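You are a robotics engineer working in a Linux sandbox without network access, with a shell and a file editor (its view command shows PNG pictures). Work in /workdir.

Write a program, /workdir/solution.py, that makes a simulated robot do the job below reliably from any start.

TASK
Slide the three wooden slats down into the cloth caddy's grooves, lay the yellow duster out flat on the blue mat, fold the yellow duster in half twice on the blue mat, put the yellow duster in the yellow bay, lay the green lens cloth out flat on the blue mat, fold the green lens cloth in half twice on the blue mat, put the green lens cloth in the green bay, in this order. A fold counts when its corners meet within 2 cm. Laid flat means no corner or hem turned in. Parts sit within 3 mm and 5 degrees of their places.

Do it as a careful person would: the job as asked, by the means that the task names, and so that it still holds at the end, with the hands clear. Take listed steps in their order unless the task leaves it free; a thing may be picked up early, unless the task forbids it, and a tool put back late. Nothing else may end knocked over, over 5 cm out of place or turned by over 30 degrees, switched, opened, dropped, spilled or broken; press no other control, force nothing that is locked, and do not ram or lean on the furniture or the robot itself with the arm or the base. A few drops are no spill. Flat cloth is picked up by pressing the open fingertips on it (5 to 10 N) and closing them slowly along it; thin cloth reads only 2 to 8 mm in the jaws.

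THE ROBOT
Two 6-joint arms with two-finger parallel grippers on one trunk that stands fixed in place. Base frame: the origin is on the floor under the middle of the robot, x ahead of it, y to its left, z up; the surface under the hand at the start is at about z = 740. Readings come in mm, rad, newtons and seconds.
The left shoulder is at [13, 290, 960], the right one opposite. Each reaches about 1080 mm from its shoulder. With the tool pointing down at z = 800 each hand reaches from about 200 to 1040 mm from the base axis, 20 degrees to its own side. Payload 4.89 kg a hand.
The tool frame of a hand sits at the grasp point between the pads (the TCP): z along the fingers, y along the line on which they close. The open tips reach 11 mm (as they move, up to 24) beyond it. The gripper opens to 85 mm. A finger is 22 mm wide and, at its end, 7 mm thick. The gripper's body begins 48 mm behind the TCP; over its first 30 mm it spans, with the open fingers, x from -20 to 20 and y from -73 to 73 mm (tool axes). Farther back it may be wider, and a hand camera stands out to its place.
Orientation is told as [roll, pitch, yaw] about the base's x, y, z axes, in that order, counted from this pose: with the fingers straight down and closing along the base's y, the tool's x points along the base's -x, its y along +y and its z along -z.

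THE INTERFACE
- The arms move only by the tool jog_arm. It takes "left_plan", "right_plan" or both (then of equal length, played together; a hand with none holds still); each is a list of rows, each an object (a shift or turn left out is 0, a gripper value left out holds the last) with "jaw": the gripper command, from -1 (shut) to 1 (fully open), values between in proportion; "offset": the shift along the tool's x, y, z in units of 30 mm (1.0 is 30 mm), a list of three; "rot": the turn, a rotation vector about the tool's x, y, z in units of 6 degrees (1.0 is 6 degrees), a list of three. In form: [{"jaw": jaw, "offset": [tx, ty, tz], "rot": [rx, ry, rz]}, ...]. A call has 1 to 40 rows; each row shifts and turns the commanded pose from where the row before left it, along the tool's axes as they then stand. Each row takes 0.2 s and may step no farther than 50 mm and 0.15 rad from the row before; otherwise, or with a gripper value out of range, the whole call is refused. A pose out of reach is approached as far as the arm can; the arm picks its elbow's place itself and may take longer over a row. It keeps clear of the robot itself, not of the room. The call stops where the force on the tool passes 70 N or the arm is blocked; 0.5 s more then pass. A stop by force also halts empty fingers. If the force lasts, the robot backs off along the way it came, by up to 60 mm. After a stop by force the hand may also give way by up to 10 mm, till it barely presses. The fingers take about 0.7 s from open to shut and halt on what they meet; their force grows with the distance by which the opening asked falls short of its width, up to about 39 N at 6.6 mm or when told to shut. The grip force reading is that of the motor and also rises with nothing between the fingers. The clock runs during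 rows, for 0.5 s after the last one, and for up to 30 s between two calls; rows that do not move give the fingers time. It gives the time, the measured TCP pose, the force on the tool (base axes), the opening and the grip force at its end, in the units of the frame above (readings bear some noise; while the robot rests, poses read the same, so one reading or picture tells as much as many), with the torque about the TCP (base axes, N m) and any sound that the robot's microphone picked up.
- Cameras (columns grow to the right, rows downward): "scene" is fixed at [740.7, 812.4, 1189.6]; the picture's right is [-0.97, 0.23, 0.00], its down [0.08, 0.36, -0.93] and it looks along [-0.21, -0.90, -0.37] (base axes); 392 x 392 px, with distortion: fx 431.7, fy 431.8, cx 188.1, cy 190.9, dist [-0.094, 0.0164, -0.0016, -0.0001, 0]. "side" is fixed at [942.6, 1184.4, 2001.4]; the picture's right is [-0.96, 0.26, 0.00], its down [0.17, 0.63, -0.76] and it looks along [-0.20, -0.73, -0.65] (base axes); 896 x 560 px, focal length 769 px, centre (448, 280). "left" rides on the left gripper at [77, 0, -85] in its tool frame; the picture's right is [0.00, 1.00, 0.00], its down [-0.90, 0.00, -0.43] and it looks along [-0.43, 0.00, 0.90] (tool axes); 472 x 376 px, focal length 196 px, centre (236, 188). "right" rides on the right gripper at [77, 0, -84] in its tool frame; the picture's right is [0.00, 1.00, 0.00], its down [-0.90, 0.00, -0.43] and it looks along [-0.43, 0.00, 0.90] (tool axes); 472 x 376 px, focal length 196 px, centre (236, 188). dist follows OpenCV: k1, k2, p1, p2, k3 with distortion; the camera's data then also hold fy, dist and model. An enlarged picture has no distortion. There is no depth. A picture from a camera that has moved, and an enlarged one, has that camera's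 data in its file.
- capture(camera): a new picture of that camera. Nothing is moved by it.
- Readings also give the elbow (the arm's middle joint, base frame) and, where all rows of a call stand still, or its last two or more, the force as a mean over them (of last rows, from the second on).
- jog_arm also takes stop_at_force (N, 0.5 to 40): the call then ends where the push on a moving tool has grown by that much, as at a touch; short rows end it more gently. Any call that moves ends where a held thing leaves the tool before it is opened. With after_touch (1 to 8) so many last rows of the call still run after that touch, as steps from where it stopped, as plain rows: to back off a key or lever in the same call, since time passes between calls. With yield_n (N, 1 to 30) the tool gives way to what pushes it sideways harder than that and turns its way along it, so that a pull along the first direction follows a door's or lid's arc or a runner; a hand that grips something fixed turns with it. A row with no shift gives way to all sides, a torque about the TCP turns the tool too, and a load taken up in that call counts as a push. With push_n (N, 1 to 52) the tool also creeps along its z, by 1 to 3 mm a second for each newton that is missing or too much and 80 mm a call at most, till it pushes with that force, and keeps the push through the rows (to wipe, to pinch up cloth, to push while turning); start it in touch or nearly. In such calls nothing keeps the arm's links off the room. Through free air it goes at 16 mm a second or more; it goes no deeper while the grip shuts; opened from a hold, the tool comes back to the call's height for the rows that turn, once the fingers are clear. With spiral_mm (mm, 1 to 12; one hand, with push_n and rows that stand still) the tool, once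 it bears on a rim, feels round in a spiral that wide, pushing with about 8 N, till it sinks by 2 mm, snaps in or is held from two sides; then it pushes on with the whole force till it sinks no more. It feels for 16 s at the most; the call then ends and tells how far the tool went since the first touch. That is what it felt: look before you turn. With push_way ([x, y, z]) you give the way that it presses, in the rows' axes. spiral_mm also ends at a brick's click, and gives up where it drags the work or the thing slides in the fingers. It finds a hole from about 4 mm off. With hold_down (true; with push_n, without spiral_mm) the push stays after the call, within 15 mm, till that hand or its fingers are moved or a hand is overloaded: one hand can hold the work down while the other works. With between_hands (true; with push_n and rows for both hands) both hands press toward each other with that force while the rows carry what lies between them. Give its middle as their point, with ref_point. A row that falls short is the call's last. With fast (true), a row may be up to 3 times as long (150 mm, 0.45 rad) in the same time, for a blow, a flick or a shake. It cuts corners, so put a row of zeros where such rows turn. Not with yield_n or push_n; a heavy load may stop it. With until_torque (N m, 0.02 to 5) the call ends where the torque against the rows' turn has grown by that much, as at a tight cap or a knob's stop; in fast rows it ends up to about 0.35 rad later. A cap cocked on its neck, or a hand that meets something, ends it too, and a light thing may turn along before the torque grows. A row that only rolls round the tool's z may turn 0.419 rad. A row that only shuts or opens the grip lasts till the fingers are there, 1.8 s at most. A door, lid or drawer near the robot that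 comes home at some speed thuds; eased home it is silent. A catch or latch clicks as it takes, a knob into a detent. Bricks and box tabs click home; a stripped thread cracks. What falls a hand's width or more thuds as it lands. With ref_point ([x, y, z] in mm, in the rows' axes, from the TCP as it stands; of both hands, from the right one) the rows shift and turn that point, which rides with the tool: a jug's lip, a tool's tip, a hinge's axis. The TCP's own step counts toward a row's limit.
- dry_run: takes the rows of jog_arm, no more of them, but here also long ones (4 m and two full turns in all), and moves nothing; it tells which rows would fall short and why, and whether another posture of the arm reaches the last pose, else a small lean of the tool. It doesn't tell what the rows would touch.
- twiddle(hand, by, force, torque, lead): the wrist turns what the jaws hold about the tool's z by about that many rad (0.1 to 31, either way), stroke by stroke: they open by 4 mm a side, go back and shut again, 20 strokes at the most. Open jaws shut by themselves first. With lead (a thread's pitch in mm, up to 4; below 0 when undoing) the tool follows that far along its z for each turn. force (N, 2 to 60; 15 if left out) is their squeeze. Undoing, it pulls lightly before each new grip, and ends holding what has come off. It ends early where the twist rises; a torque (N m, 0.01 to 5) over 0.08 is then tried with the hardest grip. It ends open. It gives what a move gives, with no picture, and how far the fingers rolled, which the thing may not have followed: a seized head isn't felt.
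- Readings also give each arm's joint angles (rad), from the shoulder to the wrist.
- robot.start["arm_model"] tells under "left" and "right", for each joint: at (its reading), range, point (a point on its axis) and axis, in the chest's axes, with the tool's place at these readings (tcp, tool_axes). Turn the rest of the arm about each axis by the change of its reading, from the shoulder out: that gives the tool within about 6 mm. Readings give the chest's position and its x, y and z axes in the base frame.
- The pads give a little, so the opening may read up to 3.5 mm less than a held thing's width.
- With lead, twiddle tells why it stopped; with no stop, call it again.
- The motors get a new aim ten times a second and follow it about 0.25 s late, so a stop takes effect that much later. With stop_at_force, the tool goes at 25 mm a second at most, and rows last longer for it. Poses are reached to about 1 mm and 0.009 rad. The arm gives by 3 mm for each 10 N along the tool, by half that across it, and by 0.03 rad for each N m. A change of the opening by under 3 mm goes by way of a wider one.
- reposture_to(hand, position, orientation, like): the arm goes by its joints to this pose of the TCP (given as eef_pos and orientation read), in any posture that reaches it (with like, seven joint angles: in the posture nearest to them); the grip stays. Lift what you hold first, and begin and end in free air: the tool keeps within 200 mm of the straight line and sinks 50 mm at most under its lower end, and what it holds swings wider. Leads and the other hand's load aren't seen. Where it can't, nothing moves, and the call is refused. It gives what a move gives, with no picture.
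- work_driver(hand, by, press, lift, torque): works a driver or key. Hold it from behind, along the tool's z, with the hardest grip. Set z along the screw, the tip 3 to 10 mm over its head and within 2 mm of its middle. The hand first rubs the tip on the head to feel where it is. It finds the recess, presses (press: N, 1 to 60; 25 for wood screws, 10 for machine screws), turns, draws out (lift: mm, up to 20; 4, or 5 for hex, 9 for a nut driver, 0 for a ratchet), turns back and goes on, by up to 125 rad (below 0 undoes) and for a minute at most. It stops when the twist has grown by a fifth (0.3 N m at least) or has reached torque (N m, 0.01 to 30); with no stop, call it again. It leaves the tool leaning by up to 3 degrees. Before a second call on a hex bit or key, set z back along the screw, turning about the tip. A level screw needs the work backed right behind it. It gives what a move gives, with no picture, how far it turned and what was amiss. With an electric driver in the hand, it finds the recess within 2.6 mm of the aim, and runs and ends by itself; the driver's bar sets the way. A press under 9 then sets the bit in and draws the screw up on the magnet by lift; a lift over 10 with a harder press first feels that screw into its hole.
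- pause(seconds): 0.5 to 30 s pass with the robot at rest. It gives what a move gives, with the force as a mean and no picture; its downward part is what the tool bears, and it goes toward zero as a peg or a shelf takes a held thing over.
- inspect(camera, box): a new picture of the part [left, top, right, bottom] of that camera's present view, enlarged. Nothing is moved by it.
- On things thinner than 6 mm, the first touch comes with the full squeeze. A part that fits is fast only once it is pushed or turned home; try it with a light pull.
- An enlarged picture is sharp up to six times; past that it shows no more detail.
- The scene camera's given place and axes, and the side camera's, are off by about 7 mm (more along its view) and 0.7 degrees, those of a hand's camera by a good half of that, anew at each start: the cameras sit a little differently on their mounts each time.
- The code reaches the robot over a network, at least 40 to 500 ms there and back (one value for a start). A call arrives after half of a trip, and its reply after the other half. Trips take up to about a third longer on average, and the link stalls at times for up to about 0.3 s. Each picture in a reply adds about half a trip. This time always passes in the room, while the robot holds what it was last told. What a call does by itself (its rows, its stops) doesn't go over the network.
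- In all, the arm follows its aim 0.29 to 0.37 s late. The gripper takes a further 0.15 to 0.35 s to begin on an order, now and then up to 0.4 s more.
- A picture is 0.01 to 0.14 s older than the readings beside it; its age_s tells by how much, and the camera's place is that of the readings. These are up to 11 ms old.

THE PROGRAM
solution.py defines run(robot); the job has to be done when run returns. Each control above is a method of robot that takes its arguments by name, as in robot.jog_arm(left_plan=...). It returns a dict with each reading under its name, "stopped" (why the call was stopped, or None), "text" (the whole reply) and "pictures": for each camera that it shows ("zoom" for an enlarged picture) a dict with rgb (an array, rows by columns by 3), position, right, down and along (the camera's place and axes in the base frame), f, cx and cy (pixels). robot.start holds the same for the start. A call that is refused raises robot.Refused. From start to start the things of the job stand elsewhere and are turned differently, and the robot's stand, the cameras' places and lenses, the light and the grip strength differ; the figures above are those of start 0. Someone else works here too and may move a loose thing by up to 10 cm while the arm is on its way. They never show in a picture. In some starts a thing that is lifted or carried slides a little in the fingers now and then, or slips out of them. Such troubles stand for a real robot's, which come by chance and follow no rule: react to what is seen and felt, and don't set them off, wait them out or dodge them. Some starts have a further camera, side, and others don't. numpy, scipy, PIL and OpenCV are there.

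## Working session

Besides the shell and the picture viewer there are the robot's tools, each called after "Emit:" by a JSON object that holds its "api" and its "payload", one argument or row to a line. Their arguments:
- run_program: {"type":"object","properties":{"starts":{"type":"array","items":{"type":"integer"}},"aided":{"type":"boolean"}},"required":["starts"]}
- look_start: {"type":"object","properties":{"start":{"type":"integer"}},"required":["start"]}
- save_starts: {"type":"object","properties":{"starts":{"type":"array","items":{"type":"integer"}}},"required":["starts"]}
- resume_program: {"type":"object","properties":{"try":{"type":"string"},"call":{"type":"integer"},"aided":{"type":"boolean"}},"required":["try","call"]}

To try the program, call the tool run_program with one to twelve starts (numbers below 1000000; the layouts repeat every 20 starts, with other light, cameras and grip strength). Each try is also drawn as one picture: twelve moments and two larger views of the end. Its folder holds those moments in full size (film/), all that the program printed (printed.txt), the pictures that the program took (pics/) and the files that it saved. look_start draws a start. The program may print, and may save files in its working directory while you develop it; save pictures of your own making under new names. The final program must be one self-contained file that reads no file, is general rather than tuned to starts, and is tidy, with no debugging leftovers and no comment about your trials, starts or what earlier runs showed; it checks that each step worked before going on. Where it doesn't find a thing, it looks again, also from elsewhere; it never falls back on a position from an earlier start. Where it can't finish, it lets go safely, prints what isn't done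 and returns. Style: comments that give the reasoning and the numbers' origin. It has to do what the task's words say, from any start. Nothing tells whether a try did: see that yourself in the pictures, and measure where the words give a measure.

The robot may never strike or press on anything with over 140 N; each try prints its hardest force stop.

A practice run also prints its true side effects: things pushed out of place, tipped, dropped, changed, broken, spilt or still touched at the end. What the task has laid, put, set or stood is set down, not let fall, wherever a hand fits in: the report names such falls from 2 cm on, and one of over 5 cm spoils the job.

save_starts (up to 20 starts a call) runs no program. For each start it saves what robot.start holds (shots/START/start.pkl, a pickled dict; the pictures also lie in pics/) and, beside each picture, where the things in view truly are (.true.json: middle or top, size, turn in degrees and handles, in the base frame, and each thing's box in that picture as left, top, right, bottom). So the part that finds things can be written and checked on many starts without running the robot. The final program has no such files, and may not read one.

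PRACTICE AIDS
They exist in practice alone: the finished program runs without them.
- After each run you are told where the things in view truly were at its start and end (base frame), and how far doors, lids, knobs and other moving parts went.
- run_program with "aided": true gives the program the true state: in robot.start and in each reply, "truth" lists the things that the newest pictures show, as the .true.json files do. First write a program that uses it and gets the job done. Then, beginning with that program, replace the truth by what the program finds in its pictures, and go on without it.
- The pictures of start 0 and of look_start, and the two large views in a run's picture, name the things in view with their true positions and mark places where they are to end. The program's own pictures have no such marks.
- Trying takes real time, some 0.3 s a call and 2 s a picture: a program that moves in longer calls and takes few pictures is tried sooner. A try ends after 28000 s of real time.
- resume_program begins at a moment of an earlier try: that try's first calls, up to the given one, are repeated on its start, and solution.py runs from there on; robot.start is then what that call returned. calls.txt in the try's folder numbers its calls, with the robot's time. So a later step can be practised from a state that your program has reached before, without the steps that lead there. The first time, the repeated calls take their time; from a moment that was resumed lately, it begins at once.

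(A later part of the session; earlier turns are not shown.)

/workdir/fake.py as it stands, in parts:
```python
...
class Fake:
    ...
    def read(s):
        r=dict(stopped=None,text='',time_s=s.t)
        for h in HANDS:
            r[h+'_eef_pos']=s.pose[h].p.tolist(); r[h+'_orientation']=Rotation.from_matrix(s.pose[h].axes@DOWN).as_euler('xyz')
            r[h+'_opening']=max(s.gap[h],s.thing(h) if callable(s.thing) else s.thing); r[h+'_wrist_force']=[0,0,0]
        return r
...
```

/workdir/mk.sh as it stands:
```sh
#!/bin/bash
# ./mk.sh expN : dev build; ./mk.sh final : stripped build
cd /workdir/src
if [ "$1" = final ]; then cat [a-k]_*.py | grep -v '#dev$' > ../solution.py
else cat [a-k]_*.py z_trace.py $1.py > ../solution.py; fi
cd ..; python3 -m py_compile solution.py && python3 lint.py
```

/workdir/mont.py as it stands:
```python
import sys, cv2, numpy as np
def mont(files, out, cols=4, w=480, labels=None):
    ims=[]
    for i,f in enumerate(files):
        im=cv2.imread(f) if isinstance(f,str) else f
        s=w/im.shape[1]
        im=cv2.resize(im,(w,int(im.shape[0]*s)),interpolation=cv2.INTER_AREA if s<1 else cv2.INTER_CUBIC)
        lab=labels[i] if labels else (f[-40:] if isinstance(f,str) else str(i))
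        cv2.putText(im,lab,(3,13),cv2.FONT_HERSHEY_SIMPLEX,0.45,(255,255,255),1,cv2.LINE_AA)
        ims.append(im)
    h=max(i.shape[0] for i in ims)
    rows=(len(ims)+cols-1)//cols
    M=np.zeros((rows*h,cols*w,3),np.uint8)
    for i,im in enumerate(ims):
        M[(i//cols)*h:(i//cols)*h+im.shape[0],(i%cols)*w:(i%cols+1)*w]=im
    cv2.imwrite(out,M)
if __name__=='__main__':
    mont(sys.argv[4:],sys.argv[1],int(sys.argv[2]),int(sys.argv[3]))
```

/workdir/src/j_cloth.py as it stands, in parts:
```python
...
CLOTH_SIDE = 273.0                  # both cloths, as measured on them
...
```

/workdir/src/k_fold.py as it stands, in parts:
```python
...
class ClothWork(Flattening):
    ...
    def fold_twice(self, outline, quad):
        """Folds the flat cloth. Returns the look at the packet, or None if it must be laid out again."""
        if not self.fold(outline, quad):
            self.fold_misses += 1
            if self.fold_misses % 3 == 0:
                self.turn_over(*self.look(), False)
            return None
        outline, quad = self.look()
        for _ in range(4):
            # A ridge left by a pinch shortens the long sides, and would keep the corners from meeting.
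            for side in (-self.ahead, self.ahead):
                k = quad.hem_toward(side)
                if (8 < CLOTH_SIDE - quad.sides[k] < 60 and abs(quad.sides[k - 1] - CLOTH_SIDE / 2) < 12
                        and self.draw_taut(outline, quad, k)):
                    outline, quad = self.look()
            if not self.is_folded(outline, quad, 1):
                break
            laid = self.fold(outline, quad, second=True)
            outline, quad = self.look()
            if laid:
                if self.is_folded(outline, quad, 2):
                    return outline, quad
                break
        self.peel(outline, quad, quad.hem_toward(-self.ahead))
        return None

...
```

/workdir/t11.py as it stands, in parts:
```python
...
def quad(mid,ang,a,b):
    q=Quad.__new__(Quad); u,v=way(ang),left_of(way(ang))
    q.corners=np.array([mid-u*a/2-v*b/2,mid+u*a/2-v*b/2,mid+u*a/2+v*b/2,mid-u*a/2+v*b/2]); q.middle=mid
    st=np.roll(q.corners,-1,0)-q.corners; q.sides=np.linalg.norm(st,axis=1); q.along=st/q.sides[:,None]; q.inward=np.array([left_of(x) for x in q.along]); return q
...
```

```bash
cd /workdir; cat src/b_vision.py src/c_things.py src/e_site.py
```

```text
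# ---------------------------------------------------------------- seeing

FREE_ROWS = 204                     # above this row a hand's picture never shows its fingers
MIDDLE_BOX = (108, 0, 364, FREE_ROWS)   # that band's middle, in the picture's own proportions
UNSEEN, MAT, YELLOW, GREEN, WOOD, WHITE, OTHER = range(7)


def chroma(rgb):
    """log(R/G) and log(B/G): a shadow hardly changes them."""
    rgb = np.asarray(rgb, np.float32) + 3.0
    return np.log(rgb[..., 0] / rgb[..., 1]), np.log(rgb[..., 2] / rgb[..., 1])


def colour_classes(rgb):
    """Limits lie halfway between the clusters of (log R/G, log B/G), which a colour cast
    shifts by about 0.1: mat (-0.3, 0.15), yellow (0.23, -1.0 to -1.6), green (-0.55, -0.5),
    wood (0.35, -0.4), white (0.05, -0.13)."""
    u, v = chroma(rgb)
    label = np.full(u.shape, OTHER, np.uint8)
    label[(np.abs(u - 0.02) < 0.14) & (v < 0.03) & (v > -0.45) & (rgb.max(axis=-1) > 60)] = WHITE
    label[(u < -0.06) & (v - u > 0.12) & (v > -0.2)] = MAT
    label[(u > 0.16) & (u < 0.7) & (v < -0.15) & (v < -0.55 * u)] = WOOD
    label[(u > -0.1) & (v < -0.4) & (v < -0.2 - 2.1 * u)] = YELLOW
    label[(u < -0.22) & (v < -0.2)] = GREEN
    return label


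class View:
    """A hand camera's picture. `mount` is how the camera really sits against its given place:
    a shift (mm) and a turn (rad) in the camera's own axes."""

    def __init__(self, picture, mount, crop, balance=(1, 1, 1)):
        rgb = picture["rgb"][:FREE_ROWS] if crop else picture["rgb"]
        self.rgb = cv2.GaussianBlur(rgb.astype(np.float32), (0, 0), 0.6) * np.float32(balance)
        self.f, self.cx, self.cy = picture["f"], picture["cx"], picture["cy"]
        self.given_place = np.array(picture["position"], float)
        axes = np.array([picture["right"], picture["down"], picture["along"]], float).T
        self.given_axes = Rotation.from_matrix(axes).as_matrix()
        self.remount(mount)

    def remount(self, mount):
        self.place = self.given_place + self.given_axes @ mount[:3]
        self.axes = self.given_axes @ turn(mount[3:])

    def project(self, points):
        """Array indices (column, row); a pixel's middle is half a pixel past its index."""
        local = (np.asarray(points, float) - self.place) @ self.axes
        depth = np.maximum(local[..., 2], 1e-3)
        return np.stack([self.cx - 0.5 + self.f * local[..., 0] / depth,
                         self.cy - 0.5 + self.f * local[..., 1] / depth], axis=-1)

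    def rays(self, pixels):
        pixels = np.asarray(pixels, float)
        local = np.stack([(pixels[..., 0] + 0.5 - self.cx) / self.f,
                          (pixels[..., 1] + 0.5 - self.cy) / self.f,
                          np.ones(pixels.shape[:-1])], axis=-1)
        return local @ self.axes.T

    def on_level(self, pixels, z):
        rays = self.rays(pixels)
        return self.place + rays * ((z - self.place[2]) / rays[..., 2])[..., None]

    def sample(self, pixels):
        """Colours at a 2-D array of pixels, and which of them lie in the picture."""
        pixels = np.asarray(pixels, np.float32)
        h, w = self.rgb.shape[:2]
        inside = ((pixels[..., 0] >= 0.5) & (pixels[..., 0] <= w - 1.5)
                  & (pixels[..., 1] >= 0.5) & (pixels[..., 1] <= h - 1.5))
        return cv2.remap(self.rgb, pixels[..., 0], pixels[..., 1], cv2.INTER_LINEAR), inside

    def classes_at(self, points):
        rgb, inside = self.sample(self.project(points))
        return np.where(inside, colour_classes(rgb), UNSEEN).astype(np.uint8)

    def crossings(self, points, outward, reach, inner, outer):
        """Looks along `outward` through each point (3-D) for the nearest change from colour class
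        `inner` to one of `outer`. Returns the points' indices and the changes' pixels."""
        steps = np.linspace(-reach, reach, 41)
        pixels = self.project(points[:, None] + steps[None, :, None] * outward[:, None])
        rgb, inside = self.sample(pixels)
        label = np.where(inside, colour_classes(rgb), UNSEEN)
        found, where = [], []
        for i in np.flatnonzero(inside[:, 20]):
            edges = np.flatnonzero(np.diff(np.r_[0, label[i] == inner, 0]))
            runs = [(a, b - 1) for a, b in zip(edges[::2], edges[1::2]) if b - a >= 4 and b <= 37]
            if not runs:
                continue
            first, last = min(runs, key=lambda run: abs(run[1] - 20))
            # The edge is where the colour is halfway between those 2.5 px to either side.
            span = int(np.clip(round(2.5 / max(norm(pixels[i, 1] - pixels[i, 0]), 1e-6)), 2, 14))
            lo, hi = max(last - span, first), min(last + span + 1, 40)
            if label[i, hi] not in outer:
                continue
            light = rgb[i, lo:hi + 1] ** 2.2 - rgb[i, lo] ** 2.2    # blur mixes light, not grey levels
            share = light @ light[-1] / (light[-1] @ light[-1] + 1e-6)
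            k = int(np.argmax(share >= 0.5))
            if k == 0:
                continue
            s = (0.5 - share[k - 1]) / (share[k] - share[k - 1])
            found.append(i)
            where.append(pixels[i, lo + k - 1] + s * (pixels[i, lo + k] - pixels[i, lo + k - 1]))
        return np.array(found, int), np.array(where, float).reshape(-1, 2)


class Grid:
    """A level patch of the table as an image: rows run along x, columns along y."""

    def __init__(self, low, high, cell):
        self.low, self.cell = np.array(low, float), float(cell)
        self.shape = tuple(np.ceil((np.array(high) - self.low) / cell).astype(int))

    @classmethod
    def around(cls, middle, half, cell):
        return cls(np.array(middle[:2]) - half, np.array(middle[:2]) + half, cell)

    def points(self, z):
        i, j = np.indices(self.shape)
        return np.stack([self.low[0] + i * self.cell, self.low[1] + j * self.cell,
                         np.full(self.shape, float(z))], axis=-1)

    def xy(self, index):
        return self.low + np.asarray(index, float) * self.cell

    def index(self, xy):
        return (np.asarray(xy, float) - self.low) / self.cell

    def value(self, image, xy):
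        i = np.rint(self.index(xy)).astype(int)
        return image[np.clip(i[..., 0], 0, self.shape[0] - 1), np.clip(i[..., 1], 0, self.shape[1] - 1)]

    def classes(self, views, z):
        """Each cell's colour class at height z, from the view that looks down on it most steeply."""
        points = self.points(z)
        label = np.zeros(self.shape, np.uint8)
        best = np.full(self.shape, np.inf)
        for view in views:
            seen = view.classes_at(points)
            slant = np.hypot(*(points[..., :2] - view.place[:2]).transpose(2, 0, 1)) / (view.place[2] - z)
            better = (seen != UNSEEN) & (slant < best)
            label[better], best[better] = seen[better], slant[better]
        return label

    def blobs(self, mask, least):
        """The mask's connected parts of at least `least` mm^2, largest first."""
        parts, count = ndimage.label(mask)
        areas = ndimage.sum(mask, parts, np.arange(1, count + 1)) * self.cell ** 2
        return [parts == k + 1 for k in np.argsort(-areas) if areas[k] >= least]

    def box(self, mask):
        """The smallest rectangle round a mask: middle, long side, short side, the long side's heading."""
        (x, y), (a, b), degrees = cv2.minAreaRect(self.xy(np.argwhere(mask)).astype(np.float32))
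        angle = math.radians(degrees) + (0 if a >= b else math.pi / 2)
        return np.array([x, y]), max(a, b) + self.cell, min(a, b) + self.cell, wrap(angle, math.pi)


def opened(mask, cells):
    return cv2.morphologyEx(mask.astype(np.uint8), cv2.MORPH_OPEN,
                            cv2.getStructuringElement(cv2.MORPH_ELLIPSE, (cells, cells))) > 0


def closed(mask, cells):
    return cv2.morphologyEx(mask.astype(np.uint8), cv2.MORPH_CLOSE,
                            cv2.getStructuringElement(cv2.MORPH_ELLIPSE, (cells, cells))) > 0


def grown(mask, cells):
    return ndimage.distance_transform_edt(~mask) <= cells


# ---------------------------------------------------------------- mat, caddy and slats

TABLE_Z = 740.0                     # from the robot's description
# The caddy and the slats, as measured on the things themselves (mm).
CADDY_LONG, CADDY_WIDE, CADDY_HIGH, CADDY_FLOOR = 398.0, 188.0, 40.0, 4.0
BAY_PITCH, BAY, LINER = 188.0, 176.0, 160.0     # groove to groove; side of a bay; side of its coloured liner
SLAT_LONG, SLAT_THICK, SLAT_HIGH = 179.0, 12.0, 46.0
FLOOR_Z, RIM_Z = TABLE_Z + CADDY_FLOOR, TABLE_Z + CADDY_HIGH
WHOLE_TABLE = Grid((100, -800), (1100, 900), 3.0)


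class Mat:
    def __init__(self, middle, long, wide, angle):
        self.middle, self.long, self.wide = middle, long, wide
        self.along = way(angle) * np.sign(way(angle)[1])    # toward the robot's left
        self.across = -left_of(self.along)                  # away from the robot

    def room(self, xy):
        """How far points lie inside the mat's edge."""
        d = np.asarray(xy)[..., :2] - self.middle
        return np.minimum(self.long / 2 - np.abs(d @ self.along), self.wide / 2 - np.abs(d @ self.across))


class Caddy:
    def __init__(self, middle, angle):
        self.middle, self.angle = np.array(middle, float), float(angle)
        self.along = way(angle)                 # from the yellow bay to the green one
        self.across = left_of(self.along)

    def bay(self, colour):
        return self.middle + self.along * BAY_PITCH / 2 * (1 if colour == GREEN else -1)

    def groove(self, k):
        """The middle of the pair of grooves k = -1, 0 or 1."""
        return self.middle + self.along * BAY_PITCH * k

    def distance(self, xy):
        """How far points lie outside the caddy (below 0 inside)."""
        d = np.asarray(xy)[..., :2] - self.middle
        return np.maximum(np.abs(d @ self.along) - CADDY_LONG / 2, np.abs(d @ self.across) - CADDY_WIDE / 2)


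def find_mat(views):
    parts = WHOLE_TABLE.blobs(opened(WHOLE_TABLE.classes(views, TABLE_Z) == MAT, 3), 30000)
    return Mat(*WHOLE_TABLE.box(np.any(parts, axis=0))) if parts else None


def find_caddy(views, mat):
    """A yellow and a green patch, one bay apart, with white between and beside them."""
    grid = WHOLE_TABLE
    label = grid.classes(views, FLOOR_Z)
    on_mat = mat.room(grid.points(0)) > -40
    patches = {c: [grid.box(b)[0] for b in grid.blobs(opened((label == c) & on_mat, 5), 0.4 * LINER ** 2)]
               for c in (YELLOW, GREEN)}
    for yellow in patches[YELLOW]:
        for green in patches[GREEN]:
            if abs(norm(green - yellow) - BAY_PITCH) < 25:
                return Caddy((yellow + green) / 2, heading(green - yellow))
    return None


def liner_edges(caddy, view, reach, colours):
    """Pixels on the liners' straight edges, each with its edge's outward normal and distance
    in the caddy's own axes."""
    axes = np.array([caddy.along, caddy.across])
    pixels, lines = [], []
    for colour in colours:
        centre = axes @ (caddy.bay(colour) - caddy.middle)
        for normal in np.array([(1, 0), (-1, 0), (0, 1), (0, -1)], float):
            local = centre + normal * LINER / 2 + np.outer(np.linspace(-62, 62, 17), left_of(normal))
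            points = np.c_[caddy.middle + local @ axes, np.full(len(local), FLOOR_Z)]
            # A wall or a slat hides the edge next to it from a camera that is beyond it.
            toward = view.place - points
            rise = (toward[:, :2] @ (normal @ axes)) / toward[:, 2] * (CADDY_HIGH + 6)
            points = points[rise < 4.0]
            if len(points):
                outward = np.tile(at(normal @ axes, 0), (len(points), 1))
                _, found = view.crossings(points, outward, reach, colour, (WHITE, WOOD, OTHER))
                pixels.extend(found)
                lines.extend([(*normal, centre @ normal + LINER / 2)] * len(found))
    return np.array(pixels).reshape(-1, 2), np.array(lines).reshape(-1, 3)


def fit_caddy(caddy, views, mount, free_caddy=True, free_mount=False, colours=(YELLOW, GREEN)):
    """Fits the caddy's place, or the camera's seat on its mount, or both, to the liners' edges.
    Returns the caddy, the mount and the edges' scatter in mm (inf if too few were seen)."""
    free = np.array([free_caddy] * 3 + [free_mount] * 6)
    scale = np.array([1, 1, 0.01, 1, 1, 1, 0.004, 0.004, 0.004])
    state = np.r_[caddy.middle, caddy.angle, mount]

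    def apply(values):
        state[free] = values * scale[free]
        for view in views:
            view.remount(state[3:])
        return Caddy(state[:2], state[2])

    def misfit(values, edges):
        now = apply(values)
        axes = np.array([now.along, now.across])
        off = [np.sum((view.on_level(pixels, FLOOR_Z)[:, :2] - now.middle) @ axes.T * lines[:, :2], axis=1)
               - lines[:, 2] for view, (pixels, lines) in zip(views, edges)]
        # The mount is off by some 4 mm and 0.4 degrees: a weak pull toward the given one.
        return np.concatenate(off + [0.3 * state[3:] / np.array([4, 4, 4, 0.007, 0.007, 0.007])])

    for reach in (18.0, 8.0, 5.0):
        caddy = apply(state[free] / scale[free])
        edges = [liner_edges(caddy, view, reach, colours) for view in views]
        lines = np.concatenate([e[1] for e in edges])
        if len(lines) < 24 or np.abs(lines[:, :2]).sum(axis=0).min() < 6:
            return caddy, state[3:].copy(), math.inf
        result = optimize.least_squares(misfit, state[free] / scale[free], args=(edges,),
                                        loss="cauchy", f_scale=reach / 14)
        caddy = apply(result.x)
    return caddy, state[3:].copy(), 1.48 * float(np.median(np.abs(result.fun[:-6])))


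# ---------------------------------------------------------------- the work place

class Site:
    """Finds the mat and the caddy, and trues the hand cameras up on the caddy's liners."""

    def __init__(self, arms):
        self.arms = arms
        self.mat = self.caddy = None
        self.views = {h: [] for h in HANDS}

    def all_views(self):
        return self.views["left"] + self.views["right"]

    def survey(self, height=1120.0):
        """Both hands look down on the table from near and from far."""
        self.views = {h: [] for h in HANDS}
        rows = (400.0, 690.0) if self.mat is None else (self.mat.middle[0] - 90, min(self.mat.middle[0] + 130, 740))
        for x in rows:
            self.arms.travel({h: Pose((x, 200 * SIDE[h], height), tool_axes()) for h in HANDS},
                             gaps=dict.fromkeys(HANDS, FULL_OPEN), still=1)
            for hand in HANDS:
                self.views[hand].append(self.arms.look(hand))
        return self.all_views()

    def locate(self):
        for height in (1120.0, 1200.0, 1050.0):
            views = self.survey(height)
            self.mat = self.arms.mat = find_mat(views)
            self.caddy = self.mat and find_caddy(views, self.mat)
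            if self.caddy is not None and self.calibrate():
                self.mat = self.arms.mat = find_mat(views) or self.mat
                return
        raise Trouble("the mat with the caddy wasn't found")

    def calibrate(self):
        """Views from opposite sides part the camera's offset from the caddy's place; views from
        its two ends part the camera's twist from the caddy's."""
        arms, quarter = self.arms, math.pi / 2
        views = {h: list(self.views[h]) for h in HANDS}
        spots = {"left": ((0, -quarter, 290), (-60, 0, 380)),
                 "right": ((90, quarter, 240), (-90, quarter, 240), (0, 0, 400), (-90, -quarter, 240), (90, -quarter, 240))}
        for hand in HANDS:
            for along, yaw, height in spots[hand]:
                pose = arms.view_pose(hand, at(self.caddy.middle + along * self.caddy.along, FLOOR_Z), height, (yaw,))
                if pose is not None:
                    arms.travel({hand: pose}, still=2)
                    views[hand].append(arms.look(hand))
        for hand in ("right", "left"):
            caddy, mount, scatter = fit_caddy(self.caddy, views[hand], arms.mount[hand], hand == "right", True)
            note("calibrated", hand, caddy.middle, round(math.degrees(caddy.angle), 2), mount[:3], np.degrees(mount[3:]), round(scatter, 2))  #dev
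            # Six times the stated error of a mount can only be a false fit.
            if scatter > 0.8 or norm(mount[:3]) > 25 or norm(mount[3:]) > 0.04:
                return False
            self.caddy, arms.mount[hand] = caddy, mount
            # The floor between the liners is the white that takes out each camera's colour cast.
            strip = np.c_[caddy.middle + np.linspace(-50, 50, 21)[:, None] * caddy.across, np.full(21, FLOOR_Z)]
            whites = [rgb[inside] for rgb, inside in (v.sample(v.project(strip[None])) for v in views[hand])]
            white = np.median(np.concatenate(whites), axis=0)
            gain = np.clip(white[1] / white * np.exp([0.03, 0.0, -0.11]), 0.8, 1.25)
            arms.balance[hand] = arms.balance[hand] * gain
            for view in views[hand]:
                view.rgb *= gain.astype(np.float32)
        return True

    def check_caddy(self, view, colours=(YELLOW, GREEN)):
        """Brings the caddy's place up to date from a view of the right hand. False if it isn't there."""
        caddy, _, scatter = fit_caddy(self.caddy, [view], self.arms.mount["right"], colours=colours)
        note("caddy", caddy.middle, round(math.degrees(caddy.angle), 2), round(scatter, 2))  #dev
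        if scatter < 0.9:
            self.caddy = caddy
        return scatter < 0.9

    def see_caddy(self, place, height, colours=(YELLOW, GREEN), yaw=0.0):
        """Looks down on the spot `place` mm along the caddy and brings the caddy's place up to date
        from the liners of these colours. If it has been moved, it is sought from higher up."""
        for above in (560, 640, None):
            view = self.arms.look_at(at(self.caddy.middle + place * self.caddy.along, FLOOR_Z), height,
                                     ("right",), None, yaws=(yaw, 0.0))
            if self.check_caddy(view, colours):
                return view
            if above:
                wide = self.arms.look_at(at(self.caddy.middle, FLOOR_Z), above, ("right",), None, yaws=(-math.pi / 2, 0.0))
                self.caddy = find_caddy([wide], self.mat) or self.caddy
        raise Trouble("the caddy wasn't found again")

    def free_map(self, *ignored):
        """How far each spot of WHOLE_TABLE is from the things of the last survey, leaving out those
        of the `ignored` colours. The mat's edge counts less and the caddy more than other things."""
        points = WHOLE_TABLE.points(TABLE_Z)
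        on_mat = self.mat.room(points)
        label = WHOLE_TABLE.classes(self.all_views(), TABLE_Z)
        things = opened(~np.isin(label, (MAT, UNSEEN) + ignored), 7) & (on_mat > 15)
        things[0, 0] = True
        return np.minimum.reduce([on_mat + 25, self.caddy.distance(points) - 15,
                                  ndimage.distance_transform_edt(~things) * WHOLE_TABLE.cell])
```

```bash
cd /workdir; cat src/g_slat_work.py
```

```text
# ---------------------------------------------------------------- standing a fallen slat up

SLAT_HOLD = 4.0                     # the TCP grips this far under a slat's top: 27 mm of pad on it
SLAT_JAW = 34.0                     # 11 mm to spare a side, and narrow enough between neighbours
CARRY_Z = 855.0                     # a carried slat just clears the seated ones, so a slip is a short fall
UPRIGHT = np.diag([1.0, -1.0, -1.0])    # a slat's axes in a tool that holds it from straight above


def hand_points(gap):
    """Points all over the fingers and the front of the gripper's body, in the tool's axes."""
    heights = np.arange(0.0, 70.0, 5.0)
    halves, thicks = (np.interp(heights, FINGER_SHAPE[:, 0], FINGER_SHAPE[:, k]) for k in (1, 2))
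    fingers = [(x * half, side * (gap / 2 + y * thick), tip_length(gap) - height)
               for height, half, thick in zip(heights, halves, thicks)
               for x in np.linspace(-1, 1, 5) for y in (0, 0.5, 1) for side in (1, -1)]
    return np.array(fingers + [(x, y, -48) for x in (-20, 0, 20) for y in np.linspace(-73, 73, 19)])


def gap_to_solids(points, caddy, slats):
    """How far the nearest of these points is from the caddy's walls and from these slats."""
    walls = np.maximum(np.abs(caddy.distance(points) + 3) - 3, points[:, 2] - RIM_Z)
    return float(min([walls.min()] + [slat.distance(points).min() for slat in slats]))


class SlatRescue:
    """Takes up a slat however it lies and stands it on a free part of the mat."""

    def __init__(self, site):
        self.site, self.arms = site, site.arms

    def free_place(self):
        """The middle of a free strip of mat along x that both hands reach."""
        grid = WHOLE_TABLE
        room = ndimage.minimum_filter1d(self.site.free_map(), int(SLAT_LONG / grid.cell), axis=0)
        score = np.minimum(room, 55) - 0.06 * np.linalg.norm(grid.points(0)[..., :2] - (560, 0), axis=-1)
        return grid.xy(np.unravel_index(np.argmax(score), grid.shape))

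    def holds(self, hand, width=SLAT_THICK):
        """The pads give, so the opening reads up to 3.5 mm less than the width."""
        return -4.5 < self.arms.opening(hand) - width < 2.5

    def set_down(self, hand, held):
        arms, place = self.arms, self.free_place()
        poses = [held.tool_for(Slat.standing(place, angle)) for angle in (math.pi, 0.0)]
        pose = next((p for p in poses if arms.can(hand, p, p.raised(80))), poses[0])
        arms.travel({hand: pose.raised(12)}, over=CARRY_Z)
        arms.move({hand: pose.raised(-8)}, speed=20, stop_at_force=4)
        arms.jaws({hand: SLAT_JAW})
        arms.move({hand: arms.aim[hand].raised(70)}, speed=120)

    def examine(self, near, angle, known):
        """Looks from above and from both sides, which tells a slat's height and how it is rolled."""
        views = [self.arms.look_at(at(near, TABLE_Z + 20), 270, aslant=slant * left_of(way(angle)))
                 for slant in (0.0, 0.55, -0.55)]
        return fit_fallen_slat(views, near, angle, known, self.site)

    def grips(self, slat, known):
        """Grips for which the fingers have room: across its thickness if an edge is up, or across its
        width, toward one end, if a face is up. Each is the hand, its pose, that width and the jaws' gap."""
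        caddy = self.site.caddy
        for across, into, offsets, bites in ((1, 2, (0, 30, -30, 55, -55), (27, 17)),
                                             (2, 1, (55, -55, 70, -70, 40, -40, 25, -25), (14, 10, 7))):
            z = -np.sign(slat.axes[2, into]) * slat.axes[:, into]
            width = SLAT_SIZE[across]
            for spare, bite, offset, flip in itertools.product((22, 12), bites, offsets, (1, -1)):
                x = flip * slat.axes[:, 0]
                tips = slat.centre + offset * slat.axes[:, 0] + (bite - SLAT_SIZE[into] / 2) * z
                pose = Pose(tips - tip_length(width) * z, np.c_[x, np.cross(z, x), z])
                points = pose.p + np.r_[hand_points(width), hand_points(width + spare)] @ pose.axes.T
                floor = np.where(caddy.distance(points) < 0, FLOOR_Z, TABLE_Z)
                if z[2] < -0.6 and np.all(points[:, 2] > floor) and gap_to_solids(points, caddy, known) > 2:
                    for hand in sorted(HANDS, key=lambda h: norm((pose.p - ARM_FOOT[h])[:2])):
                        if self.arms.can(hand, pose, pose.backed(60), pose.at_height(SAFE_Z)):
                            yield hand, pose, width, width + spare

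    def drag_clear(self, slat, known):
        """Where no finger fits beside it, a fingertip on top of it draws it into the open."""
        arms, site = self.arms, self.site
        along = np.linspace(-0.5, 0.5, 30)[:, None] * SLAT_LONG * slat.axes[:, 0]
        rim = np.concatenate([slat.centre + along + side * SLAT_HIGH / 2 * slat.axes[:, 2] for side in (-1, 0, 1)])
        shifts = [at(way(slat.angle + k * math.pi / 4) * 30, 0) for k in range(8)]
        shift = max(shifts, key=lambda s: sum(min(gap_to_solids(part + s, site.caddy, known), 25, site.mat.room(part + s).min())
                                              for part in np.split(rim, 9)))
        for hand, yaw in itertools.product(HANDS[::-1], (slat.angle, slat.angle + math.pi)):
            pose = on_tips(slat.centre, tool_axes(yaw))
            if arms.can(hand, pose, pose.moved(shift)):
                arms.travel({hand: pose.raised(45)}, gaps={hand: 0.0})
                arms.move({hand: pose}, speed=25, stop_at_force=4)
                arms.move({hand: arms.aim[hand].moved(shift)}, speed=25, push_n=5)
                arms.move({hand: arms.aim[hand].raised(70)}, speed=120)
                return

    def hand_over(self, giver, centre):
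        """The hands meet at right angles over free mat, each leaning 45 degrees to its own side, and
        the second takes the slat across its thickness. `centre` is the slat's, in the giver's axes.
        Returns the slat in the second hand's axes, or None."""
        arms, taker = self.arms, other(giver)
        meeting = at(self.free_place(), CARRY_Z)
        options = []
        for yaws in itertools.product((0.0, math.pi), repeat=2):
            give, take = (tool_axes(yaw, (0.0, SIDE[h] * math.pi / 4)) for h, yaw in zip((giver, taker), yaws))
            aside = np.sign(centre[0]) * (85 - abs(centre[0])) * give[:, 0]     # 45 mm between the bodies
            give = Pose(meeting - give @ centre, give)
            take = Pose(meeting + aside, take).backed(SLAT_HIGH / 2 - SLAT_HOLD)
            if arms.can(giver, give, give.backed(60)) and arms.can(taker, take, take.backed(60)):
                options.append((Posture(giver, give).gap_to(Posture(taker, take)), give, take))
        if not options:
            raise Trouble("the hands can't meet to turn a slat")
        room, give, take = max(options, key=lambda option: option[0])
        note("handover", giver, meeting, round(room))  #dev
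        arms.travel({giver: give, taker: take.backed(60)}, over=CARRY_Z, gaps={taker: SLAT_JAW}, still=1)
        arms.settle({giver: give, taker: take.backed(60)}, within=1.5)
        if self.holds(giver, SLAT_HIGH) and not arms.move({taker: take}, speed=25, stop_at_force=6):
            arms.jaws({taker: 0.0})
        spy(arms, "scene", meeting, 150, "handover")  #dev
        if not self.holds(taker):
            arms.jaws({taker: SLAT_JAW})
            arms.move({taker: take.backed(60)}, speed=100)
            return None
        arms.jaws({giver: SLAT_HIGH + 22})
        arms.move({giver: give.backed(60)}, speed=100)
        arms.travel({giver: arms.rest_poses(giver)[0]})
        return Slat(take.axes.T @ (meeting - take.p) - UP * SLAT_HIGH / 2, UPRIGHT)

    def stand_up(self, near, angle, known):
        arms = self.arms
        slat = self.examine(near, angle, known)
        if slat is None:
            return
        grip = next(self.grips(slat, known), None)
        note("grip", grip and (grip[0], grip[1].p, grip[2:]))  #dev
        if grip is None:
            return self.drag_clear(slat, known)
        hand, pose, width, gap = grip
        arms.travel({hand: pose.backed(45)}, gaps={hand: gap}, still=1)
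        arms.move({hand: pose}, speed=25, stop_at_force=6)
        centre = pose.axes.T @ (slat.centre - arms.aim[hand].p) * (1, 0, 1)
        if norm(arms.aim[hand].p - pose.p) < 5:
            arms.jaws({hand: 0.0})
        if not self.holds(hand, width):
            arms.jaws({hand: gap})
            arms.move({hand: pose.backed(60)}, speed=100)
            return
        arms.move({hand: [pose.raised(10), pose.at_height(CARRY_Z + 20)]}, speed=80)
        if width == SLAT_THICK:
            return self.set_down(hand, Slat(centre - UP * SLAT_HIGH / 2, UPRIGHT))
        held = self.hand_over(hand, centre)
        if held is not None:
            return self.set_down(other(hand), held)
        arms.travel({hand: Pose(at(self.free_place(), TABLE_Z + 45), pose.axes)}, over=CARRY_Z, aside=True)
        arms.clear_hands()


# ---------------------------------------------------------------- slats into grooves

RIM_TIP = math.radians(4.5)         # puts a slat's ends 14 mm apart in height


class SlatWork(SlatRescue):
    """Puts the slats into the grooves with the right hand, on whose side the caddy stands."""

    hand = "right"

    def run(self):
        site = self.site
        empty = [1, 0, -1]
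        slats = find_slats(site.all_views(), site.mat, site.caddy, 3)
        for _ in range(12):
            while slats and self.put_in(slats.pop(0), empty, slats):
                empty.pop(0)
            view = site.see_caddy(0, 420, yaw=-math.pi / 2)
            # A slat that fell into its groove by itself counts once it is felt to be down.
            empty = [k for k in (1, 0, -1)
                     if not slat_in_groove(view, site.caddy, k) or k in empty and not self.press_home(k)]
            note("empty", empty)  #dev
            if not empty:
                return
            views = site.survey()
            slats = find_slats(views, site.mat, site.caddy, len(empty))
            # A fallen slat comes first, since it may lie on another one or on the caddy.
            known = self.seated(empty) + slats
            fallen = len(slats) < len(empty) and find_fallen_slat(views, known, site)
            if fallen:
                self.stand_up(*fallen, known)
                slats = []
        raise Trouble(f"{len(empty)} of the grooves stayed empty")

    def seated(self, empty):
        return [seated_slat(self.site.caddy, k) for k in (1, 0, -1) if k not in empty]

    def put_in(self, slat, empty, others):
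        """Brings the slat into the first of the empty grooves. Tells whether that went as meant."""
        seen = self.see_standing(slat)
        grip = seen and self.best_grip(seen[0], self.lean_for(empty[0]))
        if grip is None:
            self.stand_up(slat.middle[:2], slat.angle, self.seated(empty) + others)
            return False
        held = self.pick(*seen, grip)
        return held is not None and self.insert(held, empty[0])

    def lean_for(self, k):
        """A groove close to the robot is reached only with the wrist leaning along the slat."""
        for lean in (0.0, 0.15, 0.3, 0.4):
            held = Slat.standing((0, 0), 0.0).seen_from(self.grip_pose(Slat.standing((0, 0), 0.0), 0.0, lean))
            if self.arms.can(self.hand, self.entry_pose(held, k, 0, FLOOR_Z, 0), self.entry_pose(held, k, 0, RIM_Z + 22, RIM_TIP)):
                return lean
        raise Trouble("a groove is out of reach")

    @staticmethod
    def grip_pose(slat, flip, lean):
        """Across the slat's middle; the camera's side, and the lean, are along it or flipped."""
        return Pose(slat.middle - UP * SLAT_HOLD, tool_axes(slat.angle + flip + math.pi, lean * way(slat.angle + flip)))

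    def best_grip(self, slat, lean):
        """From whichever side twists the wrist less on the way to the caddy."""
        poses = [self.grip_pose(slat, flip, lean) for flip in (0.0, math.pi)]
        poses = [p for p in poses if self.arms.can(self.hand, p, p.raised(120))]
        return min(poses, key=lambda p: abs(Posture(self.hand, p).roll + 0.6), default=None)

    def see_standing(self, slat):
        """The slat's exact place, and the level way out from under any cloth on one of its ends.
        None if it doesn't stand there, within this hand's reach."""
        arms, hand = self.arms, self.hand
        grip = self.best_grip(slat, 0.0)
        if grip is None:
            return None
        overview = grip.moved(-45 * grip.axes[:, 0]).at_height(960)
        arms.travel({hand: overview if arms.can(hand, overview) else grip.at_height(900)}, gaps={hand: SLAT_JAW}, still=1)
        view = arms.look(hand, MIDDLE_BOX)
        slat = fit_slat(view, slat, (12, 5, 3))
        if slat is None:
            return None
        # A slat that lies flat shows wood beside what would be its top.
        line = slat.middle + np.outer(np.linspace(-70, 70, 15), slat.axes[:, 0])
        beside = np.array([line + side * 17 * slat.axes[:, 1] for side in (1, -1)])
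        if (view.classes_at(beside) == WOOD).mean(axis=1).max() > 0.5:
            return None
        ends = slat.middle + np.outer((1, -1), np.linspace(50, 86, 10))[..., None] * slat.axes[:, 0]
        hidden = np.isin(view.classes_at(ends), (YELLOW, GREEN)).mean(axis=1) > 0.35
        return slat, (int(hidden[1]) - int(hidden[0])) * slat.axes[:, 0]

    def way_out(self, slat, grip, out):
        """Lifted straight up, a slat takes cloth along that lies on it. So its free end rises
        first, and it is drawn out lengthwise."""
        if norm(out):
            foot = slat.centre - out * SLAT_LONG / 2 - UP * SLAT_HIGH / 2
            swing = turn(0.4 * np.cross(out, UP))
            tipped = Pose(foot + swing @ (grip.p - foot), swing @ grip.axes).raised(3)
            path = [grip.raised(3), tipped, tipped.moved(80 * out), tipped.moved(80 * out).raised(45)]
            if self.arms.can(self.hand, *path):
                return path
        return [grip.raised(8), grip.at_height(CARRY_Z)]

    def pick(self, slat, out, grip):
        """Lifts the slat. Returns it in the tool's axes, or None if it wasn't got."""
        arms, hand = self.arms, self.hand
        # A last look with the tips just over it, in case it was moved meanwhile.
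        arms.travel({hand: grip.raised(40)}, over=850, still=1)
        along = at(way(heading(grip.axes[:, 0])), 0)
        if np.any(arms.look(hand).classes_at((slat.middle + np.outer([25, 35, 45], along))[None]) == MAT):
            return None
        if not arms.move({hand: grip}, speed=25, stop_at_force=8):
            arms.settle({hand: grip}, within=1.5)
            arms.jaws({hand: 0.0})
        if not self.holds(hand):
            arms.jaws({hand: SLAT_JAW})
            arms.move({hand: grip.raised(80)}, speed=100)
            return None
        # The pads have squared it up; its x is counted toward the camera.
        held = Slat.standing(slat.middle, heading(along)).seen_from(Pose(arms.measured(hand).p, grip.axes))
        held = Slat(held.middle * (1, 0, 1), held.axes)
        # How it looks now, while it still stands, is the yardstick for any sliding later.
        seen = self.see_in_hand(held)
        self.bias = np.zeros(3) if seen is None else np.clip(seen.middle - held.middle, -4, 4)
        note("picked", round(grip.axes[2, 0], 2), out, seen and self.bias)  #dev
        arms.move({hand: self.way_out(slat, grip, out)}, speed=120)
        return held

    def see_in_hand(self, held):
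        tool = self.arms.measured(self.hand)
        view = self.arms.look(self.hand, (140, 0, 332, 190))
        for slid in (0, 12, -12):
            guess = Slat(tool.p + tool.axes @ (held.middle + slid * held.axes[:, 0]), tool.axes @ held.axes)
            seen = fit_slat(view, guess, (5, 2, 1.5), True)
            if seen is not None:
                return seen.seen_from(tool)
        return None

    def as_now_held(self, held):
        """The slat as it sits in the fingers after any sliding along its length."""
        seen = self.see_in_hand(held)
        slid = 0.0 if seen is None else (seen.middle - self.bias - held.middle) @ held.axes[:, 0]
        note("held", seen and (seen.middle - self.bias - held.middle, np.degrees(rotvec_between(held.axes, seen.axes))))  #dev
        return Slat(held.middle + slid * (abs(slid) > 1.5) * held.axes[:, 0], held.axes)

    def entry_pose(self, held, k, out, height, tip):
        """The tool's pose with the slat over groove k, tipped down by `tip` at the camera's end,
        that end's lower corner `out` from the wall's inner face and at `height`."""
        caddy = self.site.caddy
        toward = caddy.across * np.sign(caddy.across[1])
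        axes = turn([0, 0, heading(toward)]) @ turn([0, tip, 0])
        corner = at(caddy.groove(k) + toward * (CADDY_WIDE / 2 - CADDY_FLOOR - out), height)
        return held.tool_for(Slat(corner - axes @ np.array([SLAT_LONG / 2, 0, -SLAT_HIGH]), axes))

    def insert(self, held, k):
        """The slat is only 1 mm shorter than the caddy is wide inside, but the ribs are 6 mm deep.
        So one end goes between its ribs first, 3 mm short of the wall, slides up to the wall, and
        the other end then comes down in its place."""
        arms, hand, site, tip = self.arms, self.hand, self.site, RIM_TIP
        for _ in range(2):
            arms.travel({hand: self.entry_pose(held, k, 3, RIM_Z + 22, tip)}, over=CARRY_Z, still=1)
            # The caddy may have been pushed. A leaning hand sees too little of it from here.
            if self.holds(hand) and not site.check_caddy(arms.look(hand)):
                site.see_caddy(k * BAY_PITCH / 2, 240, yaw=-math.pi / 2)
                arms.travel({hand: self.entry_pose(held, k, 3, RIM_Z + 22, tip)}, over=CARRY_Z, still=1)
            if not self.holds(hand):
                return False
            held = self.as_now_held(held)
            over = self.entry_pose(held, k, 3, RIM_Z + 3, tip)
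            arms.move({hand: over}, speed=40)
            arms.settle({hand: over}, within=0.8)
            stages = ((3, -4, tip), (-1, -4, tip), (-0.7, -5, tip / 2), (-0.3, -6, 0), (0.2, -10, 0))
            path = [self.entry_pose(held, k, out, RIM_Z + height, tipped) for out, height, tipped in stages]
            seat = self.entry_pose(held, k, 0.5, FLOOR_Z, 0)
            if not arms.move({hand: path}, speed=10, stop_at_force=12):
                arms.move({hand: seat.raised(-5)}, speed=25, stop_at_force=12)
            short = arms.measured(hand).p[2] - seat.p[2]
            note("seat", k, round(short, 1))  #dev
            # Stopped by the rim it would be 36 mm short; a few mm mean that it slid in the fingers.
            if short < 12.0:
                gripped = self.holds(hand)
                arms.jaws({hand: SLAT_JAW})
                arms.move({hand: arms.aim[hand].raised(70)}, speed=150)
                return gripped and (short < 1.5 or self.press_home(k))
            arms.move({hand: arms.aim[hand].at_height(over.p[2] + 8)}, speed=40)
        # It sits askew in the fingers: stood on the mat, it can be gripped afresh.
        self.set_down(hand, held)
        return False

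    def press_home(self, k):
        """Presses on the slat with the shut fingertips. Tells whether its top is where it belongs."""
        arms, hand = self.arms, self.hand
        slat = seated_slat(self.site.caddy, k)
        flip = math.pi * (slat.axes[1, 0] < 0)
        top = on_tips(slat.middle, self.grip_pose(slat, flip, self.lean_for(k)).axes)
        arms.travel({hand: top.raised(50)}, over=CARRY_Z, gaps={hand: 0.0})
        arms.move({hand: top.raised(-8)}, speed=20, stop_at_force=12)
        proud = arms.measured(hand).p[2] - top.p[2]
        note("proud", proud)  #dev
        arms.move({hand: top.raised(60)}, speed=100)
        return abs(proud) < 3.0
```

```bash
cd /workdir; python3 - <<'EOF'
def sub(f, a, b):
    s = open(f).read(); assert s.count(a) == 1, (f, a, s.count(a)); open(f, 'w').write(s.replace(a, b))
sub('src/k_fold.py', 'if (8 < CLOTH_SIDE - quad.sides[k] < 60', 'if (4 < CLOTH_SIDE - quad.sides[k] < 60')
EOF
sed -n 80,140p fake.py; grep -n "open_out\|is_folded" fake.py src/[a-k]_*.py; ./mk.sh exp24; for n in 0 1 13; do timeout 500 python3 fake.py $n 2>&1 | tail -8 & done; wait
```

```text
        r.polys=[(p,rgb)]
    after('hang_and_lay',laid); after('pinch',lambda: r.polys.__setitem__(slice(None),[(rect(m,0,1,1),rgb)]))
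    after('draw_taut',lambda *a:r.polys.__setitem__(0,(rect(w.spot,heading(w.ahead),273,273),rgb)))
    after('fold',lambda o,q,second=None:r.polys.__setitem__(0,(rect(w.spot,heading(w.ahead),*((137,141) if second else (141,273))),rgb)))
    after('carry_to_bay',lambda *a:(r.polys.clear(),setattr(r,'inbay',(colour,rgb))))
    w.run()
    if extra: w.fetch_from_bay(); r.polys=[(rect(w.spot,heading(w.ahead),137,141),rgb)]; w.open_out(*w.look())
    arms.clear_hands()
    print(n,colour,'ok t=%.0f looks %d'%(r.t,w.looks),round(r.worst),round(r.spare))
if __name__=='__main__':
    for n in map(int,sys.argv[1:]):
        for c in(YELLOW,GREEN):
            t=time.time(); note('=====',n,c); cloth_test(n,c,c==YELLOW)
fake.py:86:    if extra: w.fetch_from_bay(); r.polys=[(rect(w.spot,heading(w.ahead),137,141),rgb)]; w.open_out(*w.look())
src/k_fold.py:18:    def is_folded(self, outline, quad, folds):
src/k_fold.py:100:            if not self.is_folded(outline, quad, 1):
src/k_fold.py:105:                if self.is_folded(outline, quad, 2):
src/k_fold.py:224:            if not self.is_folded(outline, quad, 2):
unused globals ['GO_ON', 'start_number']
unknown attrs ['hand']
unused attrs ['above', 'apply', 'loss', 'misfit', 'mix', 'nips_at', 'offer', 'outlines', 'placed', 'start_number', 'wood_within']
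2382 lines; longest 192
Traceback (most recent call last):
  File "/workdir/fake.py", line 92, in <module>
    t=time.time(); note('=====',n,c); cloth_test(n,c,c==YELLOW)
                                      ~~~~~~~~~~^^^^^^^^^^^^^^^
  File "/workdir/fake.py", line 86, in cloth_test
    if extra: w.fetch_from_bay(); r.polys=[(rect(w.spot,heading(w.ahead),137,141),rgb)]; w.open_out(*w.look())
                                                                                         ^^^^^^^^^^
AttributeError: 'ClothWork' object has no attribute 'open_out'
Traceback (most recent call last):
  File "/workdir/fake.py", line 92, in <module>
    t=time.time(); note('=====',n,c); cloth_test(n,c,c==YELLOW)
                                      ~~~~~~~~~~^^^^^^^^^^^^^^^
  File "/workdir/fake.py", line 86, in cloth_test
    if extra: w.fetch_from_bay(); r.polys=[(rect(w.spot,heading(w.ahead),137,141),rgb)]; w.open_out(*w.look())
                                                                                         ^^^^^^^^^^
AttributeError: 'ClothWork' object has no attribute 'open_out'
Traceback (most recent call last):
  File "/workdir/fake.py", line 92, in <module>
    t=time.time(); note('=====',n,c); cloth_test(n,c,c==YELLOW)
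                                      ~~~~~~~~~~^^^^^^^^^^^^^^^
  File "/workdir/fake.py", line 86, in cloth_test
    if extra: w.fetch_from_bay(); r.polys=[(rect(w.spot,heading(w.ahead),137,141),rgb)]; w.open_out(*w.look())
                                                                                         ^^^^^^^^^^
AttributeError: 'ClothWork' object has no attribute 'open_out'
```

```bash
cd /workdir; sed -i 's/w.open_out(\*w.look())/w.peel(*w.look(),0)/' fake.py; for n in 0 1 13; do timeout 500 python3 fake.py $n 2>&1 | tail -4 & done; wait
```

```text
1 2 ok t=261 looks 8 26 5
1 3 ok t=163 looks 6 36 14
13 2 ok t=280 looks 8 20 23
13 3 ok t=207 looks 7 28 12
0 2 ok t=280 looks 8 20 23
0 3 ok t=206 looks 7 28 12
```

```bash
cd /workdir; python3 mont.py v/m.png 7 270 $(for n in 13 15 16 18 19 21 23 24 25 27 28 30 31 32; do ls runs/037_start41/o$n.png; done) $(for n in 04 06 07 09 10 12 13 14 16 17 19 20 21 22 23 24 25 26; do ls runs/037_start56/o$n.png; done) 2>&1 | tail -3; grep "^#" runs/037_start56/log.txt | grep -v "pic\|pinched\|stretched" | sed -n 22,62p | cut -c1-150
```

```text
#t=281 tip out 2 17 0.7 {'left': 0.0}
#t=301 outline up 1.001 [275.3 276.1 269.9 270.7] [ 5.8 15.6  0.6  4.7] [5.  3.  1.9 6. ] 4 2
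#t=301 lay True 1.5860262195581978 {'right': 0.0, 'left': 0.0} {'right': -0.17, 'left': 0.17} -0.7 -0.0
#t=336 outline down 0.795 [216.4 270.5 221.9 272.8] [ 1.8 14.4  3.  18.5] [2.7 4.6 8.  6.7] 3 2
#t=336 tip out 1 14 3.7 {'left': 0.0}
#t=356 outline down 0.8 [215.4 272.4 223.5 272.6] [ 1.3  6.7  4.3 18.1] [2.2 2.  8.3 6.6] 2 2
#t=356 lay False -0.7556364715548889 {'right': -1.5707963267948961, 'left': -1.5707963267948961} {'right': 0.0, 'left': 0.0} -0.7 -0.0
#t=403 outline up 0.994 [264.5 270.7 278.3 278.8] [ 1.8  1.5  2.8 14.8] [1.4 2.6 8.2 9.3] 2 2
#t=403 tip out 3 15 0.7 {'left': 0.0}
#t=428 outline up 1.012 [271.9 270.8 274.6 279. ] [2.4 1.8 2.  6.8] [1.5 3.  3.7 2. ] 3 1
#t=428 lay True 0.8861938375709464 {'right': 0.0, 'left': 0.0} {'right': -0.17, 'left': 0.0} -0.7 -0.0
#t=466 outline down 0.769 [208.2 275.2 223.6 260.8] [26.3  6.2  2.6  1.9] [18.4  1.9  1.9 15. ] 2 6
#t=466 lay False -0.7539558701334657 {'right': -1.5707963267948966, 'left': -1.5707963267948966} {'right': 0.0, 'left': 0.0} -0.7 -0.0
#t=513 outline up 0.989 [265.6 273.6 273.8 273.5] [ 1.7 11.1  5.3  4.6] [12.6  4.   2.7  2.1] 4 2
#t=513 tip out 1 11 0.9 {'left': 0.0}
#t=538 outline up 0.998 [271.3 272.9 271.3 275.7] [ 2.3 15.8  3.1  4.8] [11.3  3.5  1.7  2. ] 3 1
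#t=538 lay True 0.8833906718844142 {'right': 0.0, 'left': 0.0} {'right': 0.0, 'left': 0.0} -0.35 -0.0
#t=571 outline down 0.76 [210.4 269.9 204.9 274.1] [ 3.8 10.1  3.   6.5] [9.4 7.5 5.2 4.6] 9 2
#t=571 tip out 1 10 5.1 {'left': 0.0}
#t=591 outline down 0.771 [212.8 270.9 204.6 275.1] [2.9 3.6 2.  6.8] [9.3 2.  5.4 3.4] 9 2
#t=591 lay False -0.2938583197998197 {'right': 1.5707963267948961, 'left': 1.5707963267948961} {'right': 0.0, 'left': 0.0} 0.0 -0.0
#t=634 outline up 0.914 [247.9 276.1 247.6 266.2] [ 5.9 16.2  1.6  1.7] [13.9 24.8  2.6  8. ] 28 3
#t=634 lay True 1.6226725766678811 {'right': 0.0, 'left': 0.0} {'right': -0.17, 'left': 0.17} -0.7 -0.0
#t=671 outline down 0.753 [206.9 273.3 217.7 264.8] [31.4  3.5  4.3  3.7] [22.2  5.2  6.2 20.3] 3 2
#t=671 lay False -0.7310419328079605 {'right': -1.5707963267948966, 'left': 1.5707963267948961} {'right': 0.0, 'left': 0.0} 0.0 -0.0
#t=710 outline up 0.994 [272.2 262.8 275.4 279.3] [7.3 0.8 8.4 4.1] [ 7.  10.8  3.6  2.1] 4 3
#t=710 draw taut 1
#t=732 outline up 0.998 [275.5 270.5 270.2 273.1] [6.1 2.7 7.9 1.6] [3.9 9.6 2.9 2.7] 3 2
#t=732 draw taut 1
#t=754 outline up 0.997 [276.5 270.9 268.5 273.4] [6.7 3.2 6.9 2.9] [3.6 8.9 2.1 3.5] 2 3
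#t=754 lay True 1.6107749588323053 {'left': 2.220446049250313e-16, 'right': 2.220446049250313e-16} {'left': 0.0, 'right': 0.0} 0.0 -0.0
#t=789 outline down 0.801 [273.2 198.4 274.3 236.3] [5.6 2.8 0.7 3.2] [3.6 2.3 5.3 2.4] 3 9
#t=789 lay False 0.10150321289427744 {'left': 1.5707963267948957, 'right': 1.5707963267948957} {'left': 0.0, 'right': 0.0} -0.35 -0.0
#t=832 outline up 0.993 [271.9 268.1 271.8 273.5] [2.7 4.2 2.7 6.1] [1.7 5.2 1.2 2.7] 2 2
#t=832 FLAT
#t=832 fold False 38 -0.3199296831449905 {'right': 0.032038006735617186, 'left': 0.032038006735617186} {'right': 0.0, 'left': 0.0} -0.7 [-0.8  0.6]
#t=864 folded 1 [135.3 278.  138.2 272.5] [1.  3.1 3.9 0.5] [1.  3.3 1.3 2. ] 2 2 0 miss 6
#t=864 fold True 38 0.8855826074149853 {'right': -0.02378499634887321, 'left': -0.02378499634887321} {'right': 0.3, 'left': 0.17} 0.0 [-1. -0.]
#t=906 folded 2 [137.7 141.6 139.  138.8] [1.7 2.  3.  1. ] [1.  1.2 1.1 1.7] 2 2 0 miss 11
#t=910 caddy [ 643.4 -167. ] 0.72 0.14
#t=910 stow -0.007759157053517818 {'right': 3.141592653589793} {'right': 0.0} 1.5833279396042599 {'right': 0.0}
```

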